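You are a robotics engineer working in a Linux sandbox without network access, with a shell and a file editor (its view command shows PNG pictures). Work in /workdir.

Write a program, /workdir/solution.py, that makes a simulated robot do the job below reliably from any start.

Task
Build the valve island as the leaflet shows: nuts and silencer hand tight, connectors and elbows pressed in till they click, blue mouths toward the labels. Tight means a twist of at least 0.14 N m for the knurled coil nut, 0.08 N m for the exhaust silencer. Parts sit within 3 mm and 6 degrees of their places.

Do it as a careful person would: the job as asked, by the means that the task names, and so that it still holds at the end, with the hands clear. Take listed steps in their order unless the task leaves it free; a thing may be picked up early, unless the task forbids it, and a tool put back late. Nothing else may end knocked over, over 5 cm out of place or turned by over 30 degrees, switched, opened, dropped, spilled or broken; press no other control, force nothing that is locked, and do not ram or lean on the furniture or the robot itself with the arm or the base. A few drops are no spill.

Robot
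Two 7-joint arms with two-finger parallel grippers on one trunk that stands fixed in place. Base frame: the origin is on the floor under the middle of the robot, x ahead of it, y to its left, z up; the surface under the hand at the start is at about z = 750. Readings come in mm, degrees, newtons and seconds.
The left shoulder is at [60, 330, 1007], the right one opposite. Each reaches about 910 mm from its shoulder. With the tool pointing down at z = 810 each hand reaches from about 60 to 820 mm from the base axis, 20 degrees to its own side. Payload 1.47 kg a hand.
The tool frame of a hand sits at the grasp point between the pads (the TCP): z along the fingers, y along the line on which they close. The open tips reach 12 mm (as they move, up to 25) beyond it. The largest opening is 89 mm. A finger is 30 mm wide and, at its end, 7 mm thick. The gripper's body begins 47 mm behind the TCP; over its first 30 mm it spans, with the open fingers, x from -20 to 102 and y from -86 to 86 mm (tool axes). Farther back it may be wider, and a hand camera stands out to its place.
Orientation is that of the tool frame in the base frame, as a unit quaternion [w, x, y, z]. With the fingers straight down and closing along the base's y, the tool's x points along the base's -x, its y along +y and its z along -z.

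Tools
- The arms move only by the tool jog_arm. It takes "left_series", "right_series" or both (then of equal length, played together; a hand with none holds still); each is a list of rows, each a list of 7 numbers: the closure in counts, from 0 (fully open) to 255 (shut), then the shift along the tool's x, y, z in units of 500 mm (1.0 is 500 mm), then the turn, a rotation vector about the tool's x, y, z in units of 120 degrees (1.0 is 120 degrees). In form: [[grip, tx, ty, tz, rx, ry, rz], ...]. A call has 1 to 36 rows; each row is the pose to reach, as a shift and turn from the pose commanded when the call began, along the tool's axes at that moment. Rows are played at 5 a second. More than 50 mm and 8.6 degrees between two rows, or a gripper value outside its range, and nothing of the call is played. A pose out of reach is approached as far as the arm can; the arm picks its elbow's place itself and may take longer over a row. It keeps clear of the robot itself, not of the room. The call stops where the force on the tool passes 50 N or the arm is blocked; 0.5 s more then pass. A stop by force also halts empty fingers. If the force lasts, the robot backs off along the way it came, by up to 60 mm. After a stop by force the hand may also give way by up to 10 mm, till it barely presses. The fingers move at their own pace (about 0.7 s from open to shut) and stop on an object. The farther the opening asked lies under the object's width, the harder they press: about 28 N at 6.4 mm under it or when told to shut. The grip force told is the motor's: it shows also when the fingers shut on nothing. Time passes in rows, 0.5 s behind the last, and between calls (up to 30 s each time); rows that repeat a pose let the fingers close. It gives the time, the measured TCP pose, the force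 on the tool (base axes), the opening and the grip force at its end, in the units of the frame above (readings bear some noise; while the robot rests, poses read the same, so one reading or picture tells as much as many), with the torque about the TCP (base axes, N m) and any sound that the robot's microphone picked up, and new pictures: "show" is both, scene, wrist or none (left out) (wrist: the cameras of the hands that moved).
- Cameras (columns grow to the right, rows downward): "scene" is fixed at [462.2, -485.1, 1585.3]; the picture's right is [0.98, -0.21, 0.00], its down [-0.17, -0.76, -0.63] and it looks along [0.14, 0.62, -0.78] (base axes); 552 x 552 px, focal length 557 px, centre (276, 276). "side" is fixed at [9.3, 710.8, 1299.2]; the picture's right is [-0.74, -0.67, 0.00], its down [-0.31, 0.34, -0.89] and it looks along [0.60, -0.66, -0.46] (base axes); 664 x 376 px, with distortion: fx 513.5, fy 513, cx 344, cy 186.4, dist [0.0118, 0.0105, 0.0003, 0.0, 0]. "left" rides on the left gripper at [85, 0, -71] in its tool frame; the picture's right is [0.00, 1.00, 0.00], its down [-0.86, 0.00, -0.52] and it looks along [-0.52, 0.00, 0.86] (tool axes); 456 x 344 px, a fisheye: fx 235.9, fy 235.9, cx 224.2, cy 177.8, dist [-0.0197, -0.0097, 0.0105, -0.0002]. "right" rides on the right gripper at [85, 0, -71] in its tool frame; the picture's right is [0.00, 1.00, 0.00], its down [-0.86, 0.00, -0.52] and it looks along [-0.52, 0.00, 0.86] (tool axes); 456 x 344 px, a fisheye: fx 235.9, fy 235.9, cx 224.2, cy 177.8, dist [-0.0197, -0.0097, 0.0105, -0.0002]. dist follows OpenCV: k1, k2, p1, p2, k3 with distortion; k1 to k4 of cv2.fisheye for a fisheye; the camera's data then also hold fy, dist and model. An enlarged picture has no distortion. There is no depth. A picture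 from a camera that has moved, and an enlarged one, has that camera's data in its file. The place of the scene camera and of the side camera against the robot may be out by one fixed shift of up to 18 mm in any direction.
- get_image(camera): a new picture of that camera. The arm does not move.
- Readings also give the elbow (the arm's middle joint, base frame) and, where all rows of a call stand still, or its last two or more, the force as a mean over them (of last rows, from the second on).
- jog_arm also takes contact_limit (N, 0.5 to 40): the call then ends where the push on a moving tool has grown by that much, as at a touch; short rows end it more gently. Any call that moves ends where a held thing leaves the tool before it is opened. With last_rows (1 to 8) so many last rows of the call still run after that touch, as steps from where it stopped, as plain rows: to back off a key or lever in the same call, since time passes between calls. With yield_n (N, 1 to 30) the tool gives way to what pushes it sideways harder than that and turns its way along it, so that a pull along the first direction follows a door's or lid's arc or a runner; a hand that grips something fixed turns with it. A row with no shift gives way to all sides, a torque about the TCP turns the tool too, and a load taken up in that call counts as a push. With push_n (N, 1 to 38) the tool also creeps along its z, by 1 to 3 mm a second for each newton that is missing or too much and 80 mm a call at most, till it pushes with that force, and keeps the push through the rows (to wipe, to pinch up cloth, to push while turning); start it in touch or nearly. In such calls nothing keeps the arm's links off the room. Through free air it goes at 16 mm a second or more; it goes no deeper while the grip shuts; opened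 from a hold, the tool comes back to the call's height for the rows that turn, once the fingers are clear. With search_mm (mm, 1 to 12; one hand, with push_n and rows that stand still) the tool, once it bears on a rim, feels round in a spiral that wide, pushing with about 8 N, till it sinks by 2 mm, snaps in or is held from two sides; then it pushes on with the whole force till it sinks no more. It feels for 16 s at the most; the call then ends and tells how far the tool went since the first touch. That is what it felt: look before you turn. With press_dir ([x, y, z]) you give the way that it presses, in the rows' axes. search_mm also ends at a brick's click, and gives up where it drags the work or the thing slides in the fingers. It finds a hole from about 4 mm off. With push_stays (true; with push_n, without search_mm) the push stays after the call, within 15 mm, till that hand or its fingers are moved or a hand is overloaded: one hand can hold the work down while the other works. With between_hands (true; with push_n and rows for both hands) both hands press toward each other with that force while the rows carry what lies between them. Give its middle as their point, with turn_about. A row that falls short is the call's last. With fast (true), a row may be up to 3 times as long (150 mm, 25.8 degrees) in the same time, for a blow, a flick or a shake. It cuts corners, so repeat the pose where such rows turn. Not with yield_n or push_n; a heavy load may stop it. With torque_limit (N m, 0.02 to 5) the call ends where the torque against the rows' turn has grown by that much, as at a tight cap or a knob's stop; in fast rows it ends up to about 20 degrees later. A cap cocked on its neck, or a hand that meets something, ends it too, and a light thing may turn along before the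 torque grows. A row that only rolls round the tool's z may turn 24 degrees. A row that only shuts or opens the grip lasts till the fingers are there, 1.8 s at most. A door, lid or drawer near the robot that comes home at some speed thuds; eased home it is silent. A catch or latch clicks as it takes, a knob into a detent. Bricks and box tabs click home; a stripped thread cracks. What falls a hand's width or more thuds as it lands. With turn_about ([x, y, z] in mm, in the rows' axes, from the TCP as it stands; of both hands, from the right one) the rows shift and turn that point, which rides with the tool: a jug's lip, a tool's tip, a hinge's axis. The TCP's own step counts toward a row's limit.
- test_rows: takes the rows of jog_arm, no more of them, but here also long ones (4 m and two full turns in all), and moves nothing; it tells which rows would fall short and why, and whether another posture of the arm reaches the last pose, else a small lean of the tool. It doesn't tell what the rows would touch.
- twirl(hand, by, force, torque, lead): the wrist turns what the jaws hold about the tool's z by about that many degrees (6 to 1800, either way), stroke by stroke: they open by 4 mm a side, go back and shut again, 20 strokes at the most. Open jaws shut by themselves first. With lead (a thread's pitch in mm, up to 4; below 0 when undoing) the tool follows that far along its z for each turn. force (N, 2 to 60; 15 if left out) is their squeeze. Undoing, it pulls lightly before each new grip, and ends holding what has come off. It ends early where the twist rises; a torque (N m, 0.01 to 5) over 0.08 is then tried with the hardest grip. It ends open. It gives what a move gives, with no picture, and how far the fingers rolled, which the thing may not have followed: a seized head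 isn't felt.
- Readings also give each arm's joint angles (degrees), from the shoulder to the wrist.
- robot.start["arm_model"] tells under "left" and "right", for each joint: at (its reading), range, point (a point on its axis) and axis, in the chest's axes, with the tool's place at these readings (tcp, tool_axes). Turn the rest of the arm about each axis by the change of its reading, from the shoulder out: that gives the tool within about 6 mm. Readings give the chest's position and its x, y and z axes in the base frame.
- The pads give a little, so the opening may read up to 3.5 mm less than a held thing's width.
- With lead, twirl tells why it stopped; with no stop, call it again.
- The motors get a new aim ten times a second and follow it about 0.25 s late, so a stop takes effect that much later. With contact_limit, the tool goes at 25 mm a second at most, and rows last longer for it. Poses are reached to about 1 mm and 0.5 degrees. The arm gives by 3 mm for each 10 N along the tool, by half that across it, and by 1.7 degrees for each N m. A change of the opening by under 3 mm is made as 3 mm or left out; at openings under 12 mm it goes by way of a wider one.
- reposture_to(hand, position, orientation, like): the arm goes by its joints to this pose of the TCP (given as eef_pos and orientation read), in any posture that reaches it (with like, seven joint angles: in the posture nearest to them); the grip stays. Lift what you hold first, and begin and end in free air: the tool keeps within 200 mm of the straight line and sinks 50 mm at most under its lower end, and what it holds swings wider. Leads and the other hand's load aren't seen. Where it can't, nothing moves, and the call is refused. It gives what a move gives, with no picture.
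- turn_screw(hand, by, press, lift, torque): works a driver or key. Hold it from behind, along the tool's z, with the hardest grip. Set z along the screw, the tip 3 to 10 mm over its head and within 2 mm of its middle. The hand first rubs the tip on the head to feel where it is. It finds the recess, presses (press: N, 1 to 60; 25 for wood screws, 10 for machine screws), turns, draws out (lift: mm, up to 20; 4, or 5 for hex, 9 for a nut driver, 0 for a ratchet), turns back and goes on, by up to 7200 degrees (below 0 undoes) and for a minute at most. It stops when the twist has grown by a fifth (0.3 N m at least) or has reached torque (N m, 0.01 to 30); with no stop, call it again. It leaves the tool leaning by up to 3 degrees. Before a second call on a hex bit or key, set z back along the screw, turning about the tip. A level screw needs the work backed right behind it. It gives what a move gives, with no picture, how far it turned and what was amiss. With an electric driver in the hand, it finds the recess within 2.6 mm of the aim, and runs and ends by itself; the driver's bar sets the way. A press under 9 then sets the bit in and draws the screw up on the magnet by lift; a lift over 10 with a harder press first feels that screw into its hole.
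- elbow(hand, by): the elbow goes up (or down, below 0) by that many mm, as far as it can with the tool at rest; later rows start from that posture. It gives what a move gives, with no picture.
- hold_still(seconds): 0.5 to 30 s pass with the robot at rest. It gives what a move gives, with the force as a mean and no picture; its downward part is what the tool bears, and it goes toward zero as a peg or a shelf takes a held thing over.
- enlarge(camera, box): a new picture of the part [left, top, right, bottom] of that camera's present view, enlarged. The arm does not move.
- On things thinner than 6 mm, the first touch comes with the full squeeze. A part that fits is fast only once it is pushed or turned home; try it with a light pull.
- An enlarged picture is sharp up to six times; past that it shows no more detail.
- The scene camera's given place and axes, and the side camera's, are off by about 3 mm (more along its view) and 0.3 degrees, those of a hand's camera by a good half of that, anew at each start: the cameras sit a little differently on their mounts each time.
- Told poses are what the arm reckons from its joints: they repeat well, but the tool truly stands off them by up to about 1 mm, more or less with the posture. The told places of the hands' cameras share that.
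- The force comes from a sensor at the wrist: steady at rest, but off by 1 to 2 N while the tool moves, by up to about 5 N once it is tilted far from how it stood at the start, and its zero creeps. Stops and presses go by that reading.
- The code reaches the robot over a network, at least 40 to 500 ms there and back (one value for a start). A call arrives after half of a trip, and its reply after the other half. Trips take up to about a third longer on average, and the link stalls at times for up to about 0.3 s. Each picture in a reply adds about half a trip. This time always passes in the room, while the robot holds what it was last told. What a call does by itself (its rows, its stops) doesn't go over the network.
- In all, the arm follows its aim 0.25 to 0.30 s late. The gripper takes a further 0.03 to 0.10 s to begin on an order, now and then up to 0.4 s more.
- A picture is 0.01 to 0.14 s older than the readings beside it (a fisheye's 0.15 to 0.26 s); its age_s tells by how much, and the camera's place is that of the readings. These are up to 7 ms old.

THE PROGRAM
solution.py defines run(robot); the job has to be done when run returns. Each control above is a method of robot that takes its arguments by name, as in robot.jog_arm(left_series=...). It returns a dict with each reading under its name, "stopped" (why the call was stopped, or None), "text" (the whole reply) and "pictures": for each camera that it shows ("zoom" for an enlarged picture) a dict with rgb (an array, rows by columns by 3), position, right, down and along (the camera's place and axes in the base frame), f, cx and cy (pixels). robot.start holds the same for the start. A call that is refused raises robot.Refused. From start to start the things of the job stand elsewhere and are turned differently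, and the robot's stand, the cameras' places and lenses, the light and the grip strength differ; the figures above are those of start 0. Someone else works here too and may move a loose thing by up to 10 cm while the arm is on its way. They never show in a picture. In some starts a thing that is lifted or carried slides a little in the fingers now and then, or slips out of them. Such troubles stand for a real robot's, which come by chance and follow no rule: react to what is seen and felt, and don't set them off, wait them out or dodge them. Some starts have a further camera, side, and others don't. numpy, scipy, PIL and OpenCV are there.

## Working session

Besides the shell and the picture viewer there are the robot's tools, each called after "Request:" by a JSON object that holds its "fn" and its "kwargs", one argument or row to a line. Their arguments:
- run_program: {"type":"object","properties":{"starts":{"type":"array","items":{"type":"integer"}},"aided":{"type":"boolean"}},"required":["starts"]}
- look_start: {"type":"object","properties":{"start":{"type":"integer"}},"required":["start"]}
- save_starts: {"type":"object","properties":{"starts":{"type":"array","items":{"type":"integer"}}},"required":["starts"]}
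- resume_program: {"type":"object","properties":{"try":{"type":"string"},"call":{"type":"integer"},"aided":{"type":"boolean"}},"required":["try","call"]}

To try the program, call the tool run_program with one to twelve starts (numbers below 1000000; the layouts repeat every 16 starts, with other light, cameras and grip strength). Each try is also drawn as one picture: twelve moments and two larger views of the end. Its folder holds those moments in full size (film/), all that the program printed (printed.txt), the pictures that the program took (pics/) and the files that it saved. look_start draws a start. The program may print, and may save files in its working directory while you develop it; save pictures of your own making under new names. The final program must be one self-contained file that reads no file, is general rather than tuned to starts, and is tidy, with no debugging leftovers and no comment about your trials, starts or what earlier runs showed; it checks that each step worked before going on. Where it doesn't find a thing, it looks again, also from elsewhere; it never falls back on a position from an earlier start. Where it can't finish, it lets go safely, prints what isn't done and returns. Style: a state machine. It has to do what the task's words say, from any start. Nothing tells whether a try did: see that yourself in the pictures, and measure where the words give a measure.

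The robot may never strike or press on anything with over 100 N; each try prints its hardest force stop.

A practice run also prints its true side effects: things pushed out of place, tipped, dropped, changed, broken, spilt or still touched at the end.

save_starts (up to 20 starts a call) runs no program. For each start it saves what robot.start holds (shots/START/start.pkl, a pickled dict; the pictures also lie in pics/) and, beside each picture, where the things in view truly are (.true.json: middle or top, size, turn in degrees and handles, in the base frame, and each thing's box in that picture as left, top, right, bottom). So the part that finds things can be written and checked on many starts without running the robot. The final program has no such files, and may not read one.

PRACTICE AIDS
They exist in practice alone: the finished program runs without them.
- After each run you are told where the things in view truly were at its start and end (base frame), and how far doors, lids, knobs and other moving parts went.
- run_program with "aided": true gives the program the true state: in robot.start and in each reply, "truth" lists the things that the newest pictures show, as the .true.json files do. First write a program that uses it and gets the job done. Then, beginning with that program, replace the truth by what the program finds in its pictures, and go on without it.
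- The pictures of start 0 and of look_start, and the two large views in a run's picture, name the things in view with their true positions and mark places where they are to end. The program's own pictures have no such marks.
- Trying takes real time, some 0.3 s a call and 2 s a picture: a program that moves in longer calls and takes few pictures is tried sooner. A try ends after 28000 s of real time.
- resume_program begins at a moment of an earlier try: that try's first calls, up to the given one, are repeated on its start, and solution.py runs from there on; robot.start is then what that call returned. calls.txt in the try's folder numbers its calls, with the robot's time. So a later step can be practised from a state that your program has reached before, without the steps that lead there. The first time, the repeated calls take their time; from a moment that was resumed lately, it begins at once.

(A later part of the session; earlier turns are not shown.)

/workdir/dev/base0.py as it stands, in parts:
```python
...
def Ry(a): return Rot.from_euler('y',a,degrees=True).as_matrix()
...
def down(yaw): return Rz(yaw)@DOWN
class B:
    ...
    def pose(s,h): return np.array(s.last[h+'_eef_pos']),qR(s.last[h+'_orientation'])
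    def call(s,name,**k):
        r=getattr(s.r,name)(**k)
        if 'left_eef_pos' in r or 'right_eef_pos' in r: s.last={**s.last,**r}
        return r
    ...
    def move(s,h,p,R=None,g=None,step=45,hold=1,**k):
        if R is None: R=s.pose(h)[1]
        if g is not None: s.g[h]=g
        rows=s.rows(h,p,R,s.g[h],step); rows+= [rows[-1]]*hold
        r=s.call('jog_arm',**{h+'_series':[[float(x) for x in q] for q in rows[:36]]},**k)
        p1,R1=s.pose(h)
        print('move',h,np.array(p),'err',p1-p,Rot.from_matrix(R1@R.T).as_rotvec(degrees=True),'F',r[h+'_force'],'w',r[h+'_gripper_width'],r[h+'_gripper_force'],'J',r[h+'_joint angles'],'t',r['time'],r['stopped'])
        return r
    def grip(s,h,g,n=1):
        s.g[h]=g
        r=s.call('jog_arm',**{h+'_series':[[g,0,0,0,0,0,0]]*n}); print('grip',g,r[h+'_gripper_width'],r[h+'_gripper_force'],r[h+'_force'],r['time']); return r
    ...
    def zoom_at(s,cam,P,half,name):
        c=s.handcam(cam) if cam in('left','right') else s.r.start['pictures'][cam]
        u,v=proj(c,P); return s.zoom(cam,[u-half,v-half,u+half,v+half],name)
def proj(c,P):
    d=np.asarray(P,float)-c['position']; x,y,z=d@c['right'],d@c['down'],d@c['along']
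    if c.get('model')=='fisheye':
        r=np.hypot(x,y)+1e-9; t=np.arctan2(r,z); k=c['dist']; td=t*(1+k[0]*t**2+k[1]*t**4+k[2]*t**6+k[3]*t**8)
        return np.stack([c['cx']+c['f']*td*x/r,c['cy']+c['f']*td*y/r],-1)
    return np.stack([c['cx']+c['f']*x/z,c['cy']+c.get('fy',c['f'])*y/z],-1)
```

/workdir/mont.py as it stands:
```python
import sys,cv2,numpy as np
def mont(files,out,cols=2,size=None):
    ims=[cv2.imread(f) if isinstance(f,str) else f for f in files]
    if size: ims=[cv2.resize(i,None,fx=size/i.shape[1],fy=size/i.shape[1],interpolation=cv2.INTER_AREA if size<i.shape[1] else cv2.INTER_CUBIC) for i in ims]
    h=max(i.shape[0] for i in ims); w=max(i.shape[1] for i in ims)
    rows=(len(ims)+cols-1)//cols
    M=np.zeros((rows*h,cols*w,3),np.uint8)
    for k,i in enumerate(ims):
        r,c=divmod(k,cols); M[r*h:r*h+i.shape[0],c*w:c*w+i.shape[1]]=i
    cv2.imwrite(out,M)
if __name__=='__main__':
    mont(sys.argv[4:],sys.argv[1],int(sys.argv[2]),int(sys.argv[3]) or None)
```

View /workdir/tmp/a.png

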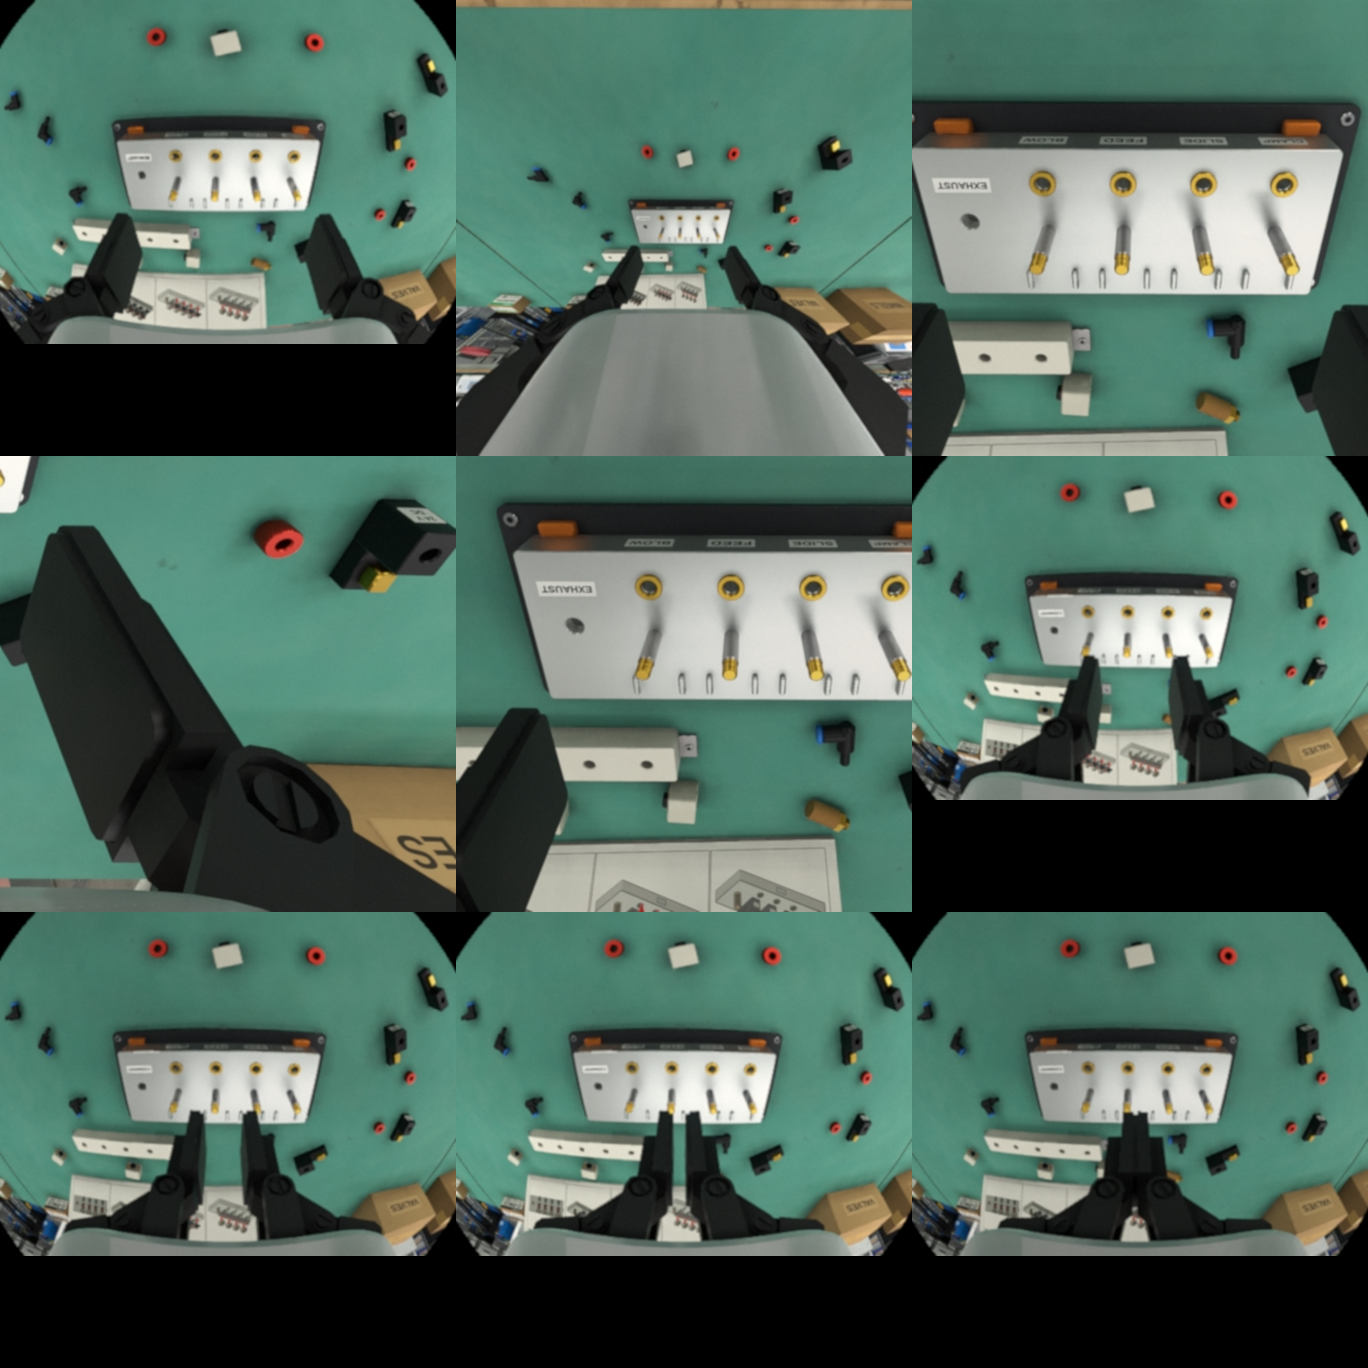

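```bash
cd /workdir; cat >> dev/base0.py <<'EOF'
def look(b,h,P,yaw,dist,half,name,tilt=0,off=0):
    """camera axis (turned by off deg toward tool z) on P at dist"""
    R=down(yaw)@Ry(tilt)
    a=np.radians(31.14-off); ax=R@[-np.sin(a),0,np.cos(a)]
    p=np.array(P)-ax*dist-R@[85,0,-71]
    p0,R0=b.pose(h)
    if np.linalg.norm(Rot.from_matrix(R0.T@R).as_rotvec(degrees=True))>100:
        b.move(h,(p+p0)/2+[0,0,20],R0@Rot.from_rotvec(Rot.from_matrix(R0.T@R).as_rotvec()/2).as_matrix())
    b.move(h,p,R); b.call('hold_still',seconds=.7)
    return b.zoom_at(h,P,236*half/dist,name)
EOF
cat > dev/e2.py <<'EOF'
def run(robot):
    b=B(robot)
    b.move('right',[400,-400,1050],down(0))
    b.move('left',[450,200,950],down(0))
    # allowed tool turn is negative about tool z => positive yaw
    T={'coil':([497,321,765],45),'nut':([399,180,756],27),'conn':([405,82,761],30),'elbow':([674,147,757],35)}
    for yaw in (0,90,180,270):
        for k,(P,half) in T.items():
            look(b,'left',P,yaw,200,max(half,32),f'{k}_{yaw}')
        look(b,'left',[560,130,775],yaw,220,70,f'manA_{yaw}')
        look(b,'left',[560,30,775],yaw,220,70,f'manB_{yaw}')
    b.move('left',[450,200,950],down(180))
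    b.move('left',[450,200,950],down(90))
    b.move('left',[450,200,950],down(0))
    for k,(P,half) in T.items():
        look(b,'left',P,0,170,max(half,32),f'{k}_top',off=31)
    look(b,'left',[735,150,757],0,200,60,'sil_0')
    look(b,'left',[560,130,775],0,200,70,'manA_top',off=31)
    look(b,'left',[560,30,775],0,200,70,'manB_top',off=31)
EOF
cat dev/base0.py dev/e2.py > solution.py
```

```text
(no output)
```

Request:
{"fn": "run_program", "kwargs": {
  "starts": [6]
}}

```text
start 6: the program crashed; ended at 98 s after 80 calls; force stops 0; side effects: none; picture: runs/004_start6/film.png
truly, at the start (base frame, mm): valve coil middle [707.0, 233.0, 765.0], turned 31.0 degrees; valve coil middle [398.0, 377.0, 765.0], turned 133.0 degrees; valve coil middle [654.0, 416.0, 765.0], turned -92.0 degrees; valve coil middle [497.0, 321.0, 765.0], turned -67.0 degrees; knurled coil nut middle [396.0, 8.0, 756.0], turned 139.0 degrees; knurled coil nut middle [399.0, 180.0, 756.0], turned -107.0 degrees; knurled coil nut middle [647.0, 355.0, 756.0], turned 106.0 degrees; knurled coil nut middle [546.0, 381.0, 756.0], turned -36.0 degrees; coil connector middle [732.0, 27.0, 761.0], turned -96.0 degrees; coil connector middle [405.0, 82.0, 761.0], turned 114.0 degrees; coil connector middle [737.0, -258.0, 761.0], turned 137.0 degrees; coil connector middle [745.0, -82.0, 761.0], turned 171.0 degrees; air elbow middle [674.0, 147.0, 757.0], turned 94.0 degrees; air elbow middle [495.0, -176.0, 757.0], turned -135.0 degrees; air elbow middle [438.0, -249.0, 757.0], turned -2.0 degrees; air elbow middle [607.0, -147.0, 757.0], turned -162.0 degrees
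truly, at the end (base frame, mm): valve coil middle [707.0, 233.0, 765.0], turned 31.0 degrees; valve coil middle [398.0, 377.0, 765.0], turned 133.0 degrees; valve coil middle [654.0, 416.0, 765.0], turned -92.0 degrees; valve coil middle [497.0, 321.0, 765.0], turned -67.0 degrees; knurled coil nut middle [396.0, 8.0, 756.0], turned 139.0 degrees; knurled coil nut middle [399.0, 180.0, 756.0], turned -107.0 degrees; knurled coil nut middle [647.0, 355.0, 756.0], turned 106.0 degrees; knurled coil nut middle [546.0, 381.0, 756.0], turned -36.0 degrees; coil connector middle [732.0, 27.0, 761.0], turned -96.0 degrees; coil connector middle [405.0, 82.0, 761.0], turned 114.0 degrees; coil connector middle [737.0, -258.0, 761.0], turned 137.0 degrees; coil connector middle [745.0, -82.0, 761.0], turned 171.0 degrees; air elbow middle [674.0, 147.0, 757.0], turned 94.0 degrees; air elbow middle [495.0, -176.0, 757.0], turned -135.0 degrees; air elbow middle [438.0, -249.0, 757.0], turned -2.0 degrees; air elbow middle [607.0, -147.0, 757.0], turned -162.0 degrees
, 146.2, 34.9, 49.5, 84.7] t 70.0 None
move left [405.   100.43 861.18] err [-0.1  -0.53  0.42] [-0.08  0.24  0.  ] F [-0.1, 0.1, -0.4] w 88.9 0.1 J [124.6, 26.2, -93.4, 135.5, 34.4, 51.7, 97.8] t 72.9 None
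move left [674.   165.43 857.18] err [0.1  0.77 0.72] [ 0.16 -0.    0.  ] F [-0.1, -0.1, -0.3] w 88.9 0.1 J [50.1, 51.8, -54.1, 78.6, 42.3, 70.7, 82.9] t 76.7 None
move left [560.   158.77 892.3 ] err [-0.5  -0.37  0.5 ] [ 0.08 -0.24  0.16] F [0.1, -0.2, -0.3] w 88.9 0.1 J [76.9, 33.2, -67.6, 108.4, 34.7, 62.2, 85.4] t 79.5 None
move left [560.    58.77 892.3 ] err [0.1  0.23 1.1 ] [-0.41 -0.24 -0.16] F [-0.1, 0.2, -0.4] w 88.9 0.1 J [76.8, 38.3, -61.2, 97.9, 36.9, 66.0, 94.9] t 83.2 None
move left [450 200 950] err [-0.1  0.4 -0.5] [0.23 0.34 0.23] F [0.1, -0.2, -0.1] w 88.9 0.0 J [88.9, -24.4, -64.0, 129.4, -24.4, 64.3, 38.5] t 88.6 None
move left [450 200 950] err [-0.4 -0.8 -0.1] [-0.08 -0.24 -0.16] F [0.1, 0.1, -0.3] w 88.9 0.0 J [103.4, -43.9, -70.6, 127.8, -42.7, 74.8, -37.3] t 91.8 None
move left [450 200 950] err [ 0.5 -0.6  0.5] [-0.11  0.11  0.23] F [0.1, 0.2, -0.3] w 88.9 0.0 J [112.6, -62.5, -69.4, 125.4, -56.1, 89.1, -117.0] t 95.0 None
move left [581.58 321.   864.  ] err [0.42 0.4  0.3 ] [0. 0. 0.] F [0.4, 0.1, -0.5] w 88.9 0.1 J [115.5, -68.9, -88.5, 108.0, -69.4, 85.0, -137.1] t 96.8 None
Traceback (most recent call last):
  File "solution.py", line 76, in run
    look(b,'left',P,0,170,max(half,32),f'{k}_top',off=31)
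    ~~~~^^^^^^^^^^^^^^^^^^^^^^^^^^^^^^^^^^^^^^^^^^^^^^^^^
  File "solution.py", line 60, in look
    return b.zoom_at(h,P,236*half/dist,name)
           ~~~~~~~~~^^^^^^^^^^^^^^^^^^^^^^^^
  File "solution.py", line 44, in zoom_at
    u,v=proj(c,P); return s.zoom(cam,[u-half,v-half,u+half,v+half],name)
                          ~~~~~~^^^^^^^^^^^^^^^^^^^^^^^^^^^^^^^^^^^^^^^^
  File "solution.py", line 38, in zoom
    return s.keep(name,s.r.enlarge(camera=cam,box=[int(b) for b in box])['pictures']['zoom'],cam)
                       ~~~~~~~~~~~^^^^^^^^^^^^^^^^^^^^^^^^^^^^^^^^^^^^^^
Refused: -12 is not a number from 0 to 344
```

```bash
cd /workdir; R=runs/004_start6; python3 mont.py tmp/a.png 4 0 $R/{coil,nut}_{0,90,180,270}.png;  python3 mont.py tmp/b.png 4 0 $R/{conn,elbow}_{0,90,180,270}.png; python3 mont.py tmp/c.png 4 0 $R/man{A,B}_{0,90,180,270}.png
```

```text
(no output)
```

View /workdir/tmp/a.png

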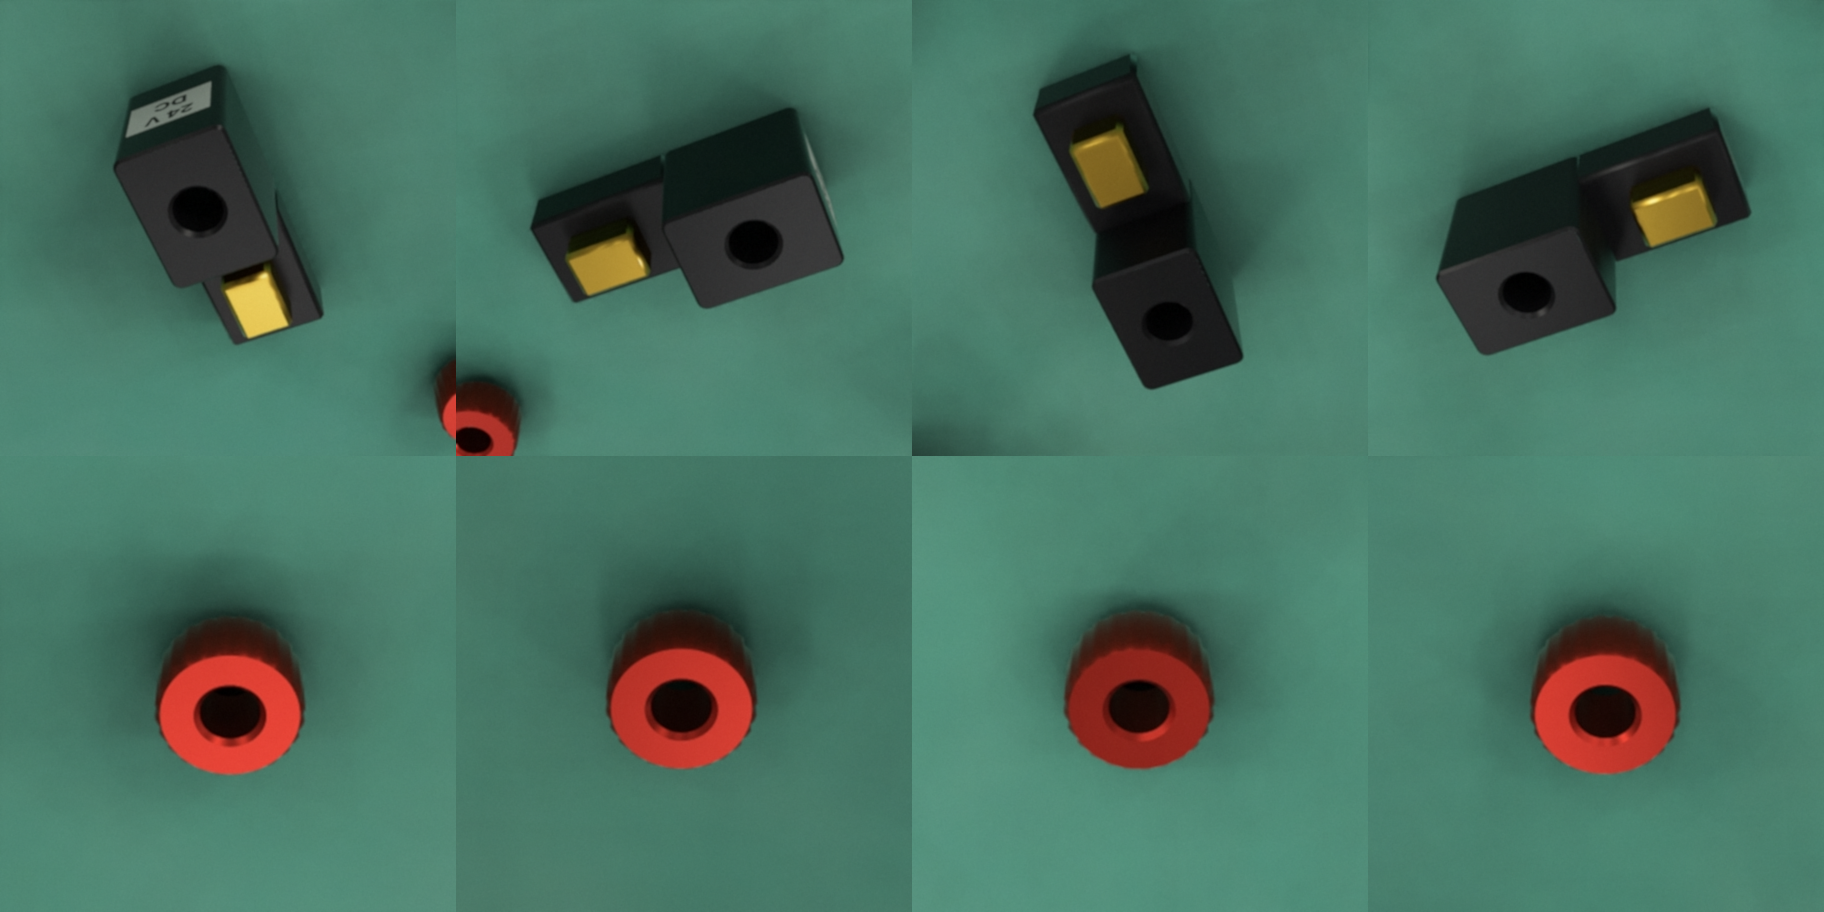

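View /workdir/tmp/b.png

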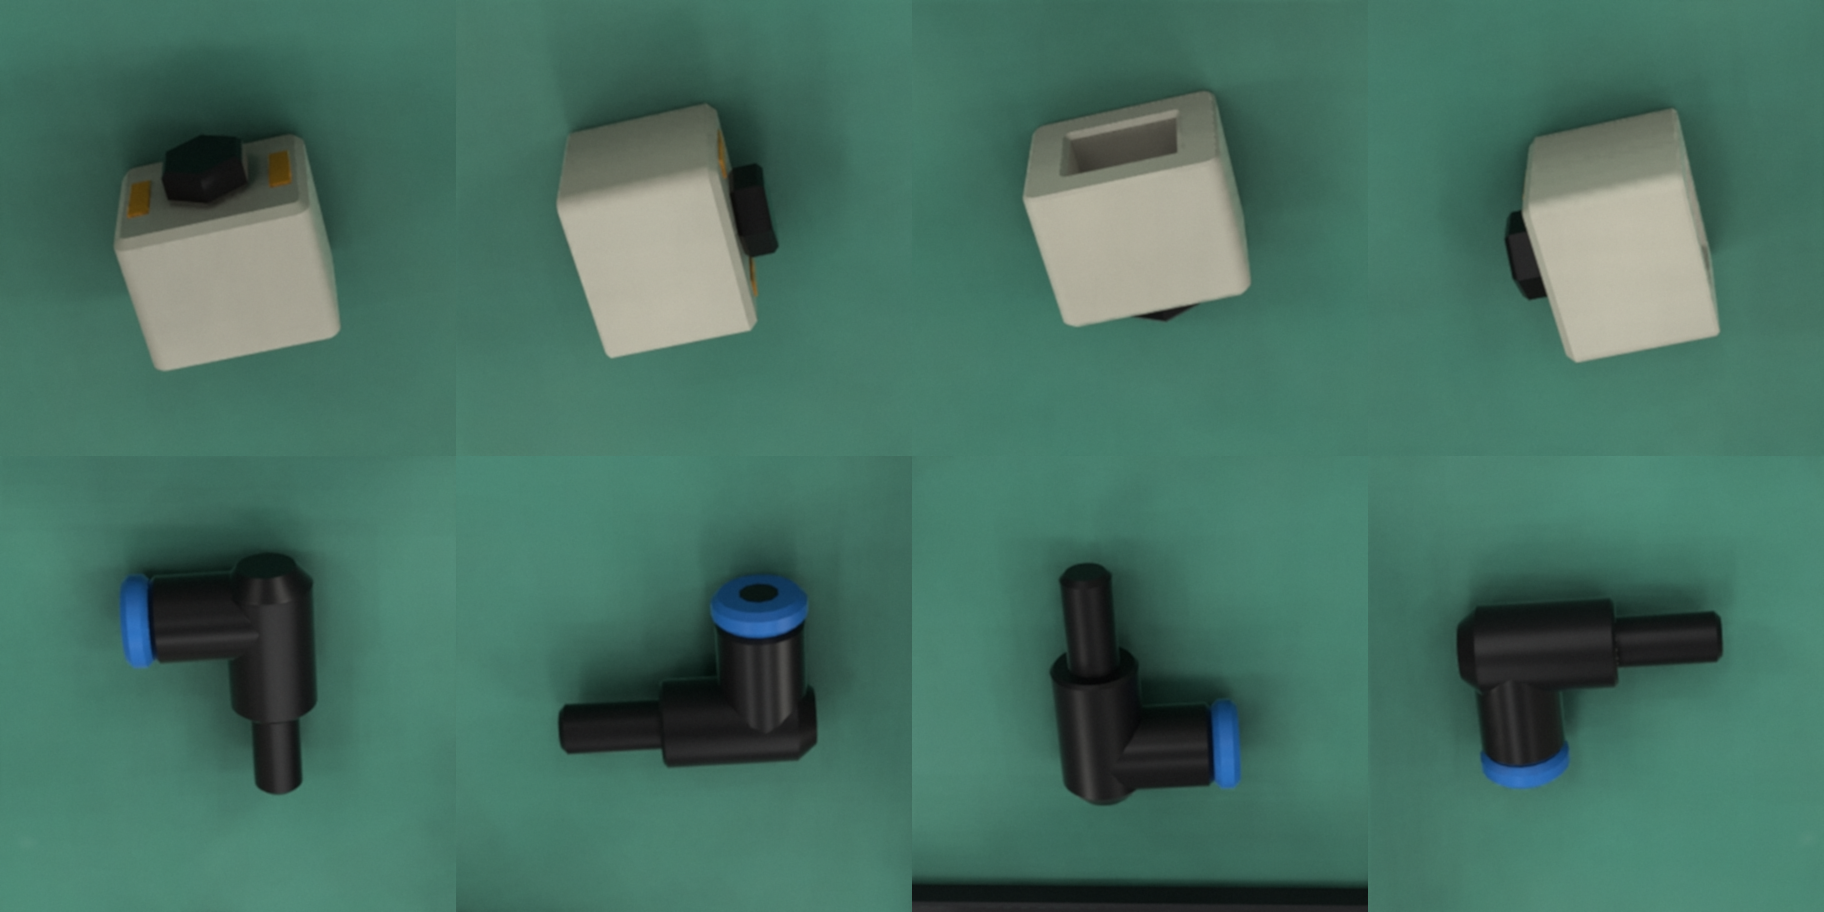

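View /workdir/tmp/c.png

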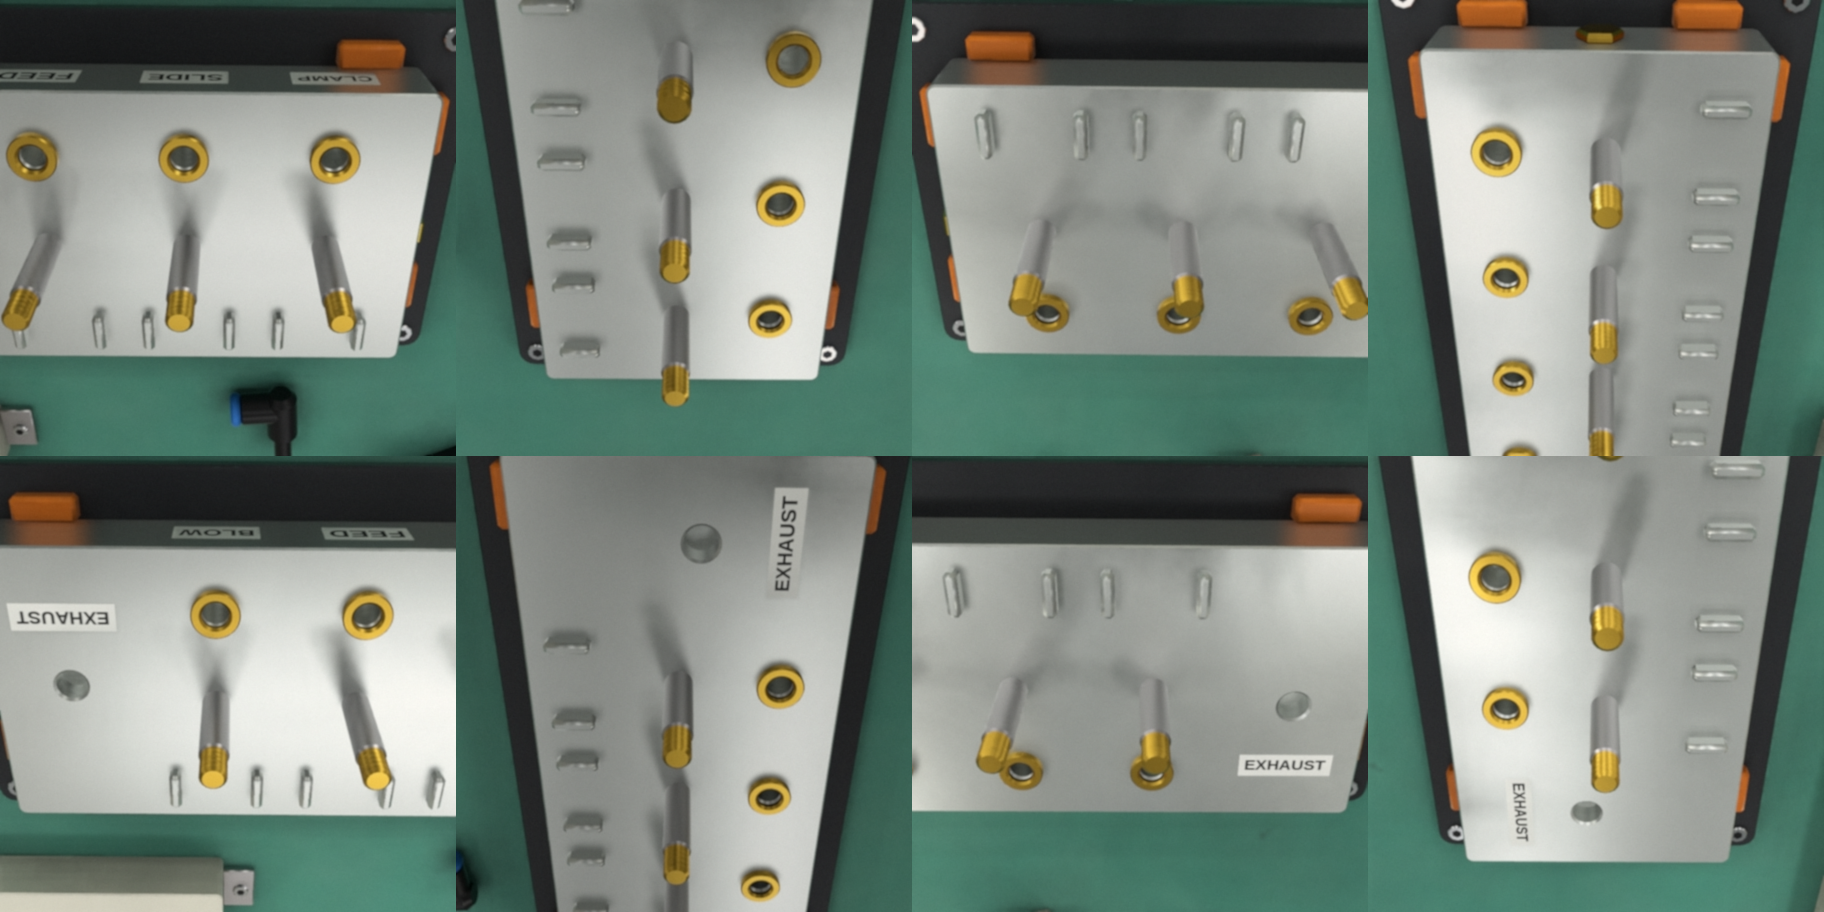

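```bash
cd /workdir; python3 - <<'EOF'
s=open('dev/base0.py').read()
s=s.replace("u,v=proj(c,P); return","u,v=proj(c,P); H,W=s.r.start['pictures'][cam]['rgb'].shape[:2]; u=np.clip(u,half,W-half); v=np.clip(v,half,H-half); return")
open('dev/base0.py','w').write(s)
EOF
cat > dev/e3.py <<'EOF'
def run(robot):
    b=B(robot)
    b.move('right',[400,-300,1000],down(0))
    b.move('left',[450,200,950],down(0))
    T={'coil':([497,321,765],42),'nut':([399,180,756],27),'conn':([405,82,761],30),'elbow':([674,147,757],32)}
    for k,(P,half) in T.items():
        look(b,'left',P,0,180,half,f'{k}_top',off=-20)
    look(b,'left',[560,130,775],0,200,70,'manA_top',off=-15)
    look(b,'left',[560,30,775],0,200,70,'manB_top',off=-15)
    for yaw in (0,90,160):
        look(b,'left',[742,140,757],yaw,200,32,f'sil_{yaw}')
    b.move('left',[450,350,1000],down(80))
    b.move('left',[450,350,1000],down(0))
    for yaw in (0,90,180):
        look(b,'right',[680,-20,770],yaw,220,75,f'stripA_{yaw}')
        look(b,'right',[680,-130,770],yaw,220,75,f'stripB_{yaw}')
    b.move('right',[400,-150,900],down(90))
    # the gripper from the scene camera
    for yaw in (53,-37+180):
        b.move('right',[420,-200,900],down(yaw)@Ry(0))
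        for g in (0,170,255):
            b.grip('right',g,2); b.call('hold_still',seconds=.5)
            b.zoom_at('scene',b.pose('right')[0]+[0,0,30],75,f'grip_{yaw}_{g}')
        b.zoom_at('scene',b.pose('right')[0]+[0,0,100],170,f'gripW_{yaw}')
EOF
cat dev/base0.py dev/e3.py > solution.py
```

```text
(no output)
```

Request:
{"fn": "run_program", "kwargs": {
  "starts": [6],
  "aided": true
}}

```text
start 6: the program ran to its end; ended at 82 s after 74 calls; force stops 0; side effects: none; picture: runs/005_start6/film.png
truly, at the start (base frame, mm): valve coil middle [707.0, 233.0, 765.0], turned 31.0 degrees; valve coil middle [398.0, 377.0, 765.0], turned 133.0 degrees; valve coil middle [654.0, 416.0, 765.0], turned -92.0 degrees; valve coil middle [497.0, 321.0, 765.0], turned -67.0 degrees; knurled coil nut middle [396.0, 8.0, 756.0], turned 139.0 degrees; knurled coil nut middle [399.0, 180.0, 756.0], turned -107.0 degrees; knurled coil nut middle [647.0, 355.0, 756.0], turned 106.0 degrees; knurled coil nut middle [546.0, 381.0, 756.0], turned -36.0 degrees; coil connector middle [732.0, 27.0, 761.0], turned -96.0 degrees; coil connector middle [405.0, 82.0, 761.0], turned 114.0 degrees; coil connector middle [737.0, -258.0, 761.0], turned 137.0 degrees; coil connector middle [745.0, -82.0, 761.0], turned 171.0 degrees; air elbow middle [674.0, 147.0, 757.0], turned 94.0 degrees; air elbow middle [495.0, -176.0, 757.0], turned -135.0 degrees; air elbow middle [438.0, -249.0, 757.0], turned -2.0 degrees; air elbow middle [607.0, -147.0, 757.0], turned -162.0 degrees
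truly, at the end (base frame, mm): valve coil middle [707.0, 233.0, 765.0], turned 31.0 degrees; valve coil middle [398.0, 377.0, 765.0], turned 133.0 degrees; valve coil middle [654.0, 416.0, 765.0], turned -92.0 degrees; valve coil middle [497.0, 321.0, 765.0], turned -67.0 degrees; knurled coil nut middle [396.0, 8.0, 756.0], turned 139.0 degrees; knurled coil nut middle [399.0, 180.0, 756.0], turned -107.0 degrees; knurled coil nut middle [647.0, 355.0, 756.0], turned 106.0 degrees; knurled coil nut middle [546.0, 381.0, 756.0], turned -36.0 degrees; coil connector middle [732.0, 27.0, 761.0], turned -96.0 degrees; coil connector middle [405.0, 82.0, 761.0], turned 114.0 degrees; coil connector middle [737.0, -258.0, 761.0], turned 137.0 degrees; coil connector middle [745.0, -82.0, 761.0], turned 171.0 degrees; air elbow middle [674.0, 147.0, 757.0], turned 94.0 degrees; air elbow middle [495.0, -176.0, 757.0], turned -135.0 degrees; air elbow middle [438.0, -249.0, 757.0], turned -2.0 degrees; air elbow middle [607.0, -147.0, 757.0], turned -162.0 degrees
0.0, 70.6, -17.0, 25.1, 16.1, 85.1, -38.3] t 33.5 None
move left [ 450  350 1000] err [0.2 0.3 0.2] [ 0.06 -0.25 -0.14] F [0.0, -0.1, -0.2] w 88.9 0.0 J [25.5, -18.5, -25.4, 128.4, -8.4, 68.4, -95.8] t 37.9 None
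move left [ 450  350 1000] err [0.1 0.  0.1] [0.11 0.34 0.23] F [-0.2, -0.2, 0.0] w 88.9 0.1 J [37.1, -20.1, -35.3, 127.6, -12.3, 69.8, -171.9] t 40.7 None
move right [651.23 -20.   887.3 ] err [ 0.27 -0.3  -0.7 ] [0. 0. 0.] F [0.0, 0.0, 0.0] w 88.9 0.0 J [31.9, 44.9, -7.0, 65.4, 5.2, 70.0, -154.9] t 43.4 None
move right [ 651.23 -130.    887.3 ] err [-0.53  0.4   0.9 ] [-0.11  0.11 -0.11] F [0.0, 0.0, 0.1] w 88.9 0.1 J [26.3, 34.4, -10.1, 82.7, 6.3, 63.5, -164.9] t 46.4 None
move right [680.   -48.77 887.3 ] err [-14.   -37.53  -0.4 ] [ -0.17   0.17 -42.97] F [-0.1, -0.2, 0.2] w 88.9 0.1 J [-16.3, 79.1, 95.7, 66.5, -82.0, 99.6, -175.7] t 50.7 None
move right [ 680.   -158.77  887.3 ] err [-14.7   70.47  -0.1 ] [  0.08   0.08 -42.82] F [0.1, 0.0, -0.1] w 88.9 0.1 J [-16.3, 84.3, 103.2, 67.5, -89.6, 104.3, -175.3] t 53.8 None
move right [687.03 -54.1  907.25] err [-21.73 -34.1  -20.05] [  0.     0.07 -66.41] F [0.1, 0.0, 0.0] w 88.9 0.1 J [-16.2, 84.3, 103.2, 67.5, -89.6, 104.3, -175.3] t 56.0 None
move right [708.77 -20.   887.3 ] err [-43.47 -68.2   -0.1 ] [   0.      0.14 -132.82] F [0.0, -0.1, 0.0] w 88.9 0.1 J [-16.2, 84.3, 103.2, 67.5, -89.6, 104.3, -175.3] t 56.8 None
move right [ 687.03 -109.1   907.25] err [-21.73  20.9  -20.05] [  0.     0.07 -66.41] F [0.2, -0.1, -0.1] w 88.9 0.1 J [-16.2, 84.3, 103.2, 67.5, -89.6, 104.3, -175.3] t 59.1 None
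move right [ 708.77 -130.    887.3 ] err [-43.47  41.8   -0.1 ] [   0.      0.14 -132.82] F [0.0, 0.0, 0.1] w 88.9 0.1 J [-16.2, 84.3, 103.2, 67.5, -89.6, 104.3, -175.3] t 59.9 None
move right [ 400 -150  900] err [217.   48.9 -11.7] [  0.08  -0.08 -35.23] F [0.0, 0.0, -0.3] w 88.9 0.1 J [-25.7, 86.6, 105.6, 84.4, -88.0, 105.7, -175.3] t 62.4 None
move right [ 420 -200  900] err [0.2 0.6 0.8] [-0.26  0.   -0.13] F [-0.2, 0.4, 0.0] w 88.9 0.0 J [-58.7, 94.9, 115.2, 133.0, -75.9, 111.8, -156.9] t 64.2 None
grip 0 88.9 0.0 [-0.3, 0.3, 0.0] 65.2
grip 170 29.7 0.0 [-0.1, 0.3, 0.0] 68.1
grip 255 0.0 22.3 [-0.2, 0.4, -0.1] 70.5
move right [ 420 -200  900] err [-0.3  0.6  1.4] [  0.04   0.12 -68.27] F [0.0, -0.3, 0.5] w 0.0 22.6 J [-44.3, 117.6, 128.3, 132.3, -87.7, 135.8, -175.4] t 73.4 None
grip 0 88.9 0.0 [-0.2, 0.1, 0.1] 75.0
grip 170 30.1 0.1 [-0.3, 0.1, 0.0] 77.6
grip 255 0.0 21.1 [-0.4, 0.1, 0.1] 80.3
```

```bash
cd /workdir; R=runs/005_start6; python3 mont.py tmp/a.png 4 0 $R/{coil,nut,conn,elbow,manA,manB}_top.png $R/strip{A,B}_0.png $R/sil_{0,90,160}.png $R/stripA_90.png;  python3 mont.py tmp/b.png 4 456 $R/grip_53_{0,170,255}.png $R/gripW_53.png $R/grip_143_{0,170,255}.png $R/gripW_143.png
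```

```text
(no output)
```

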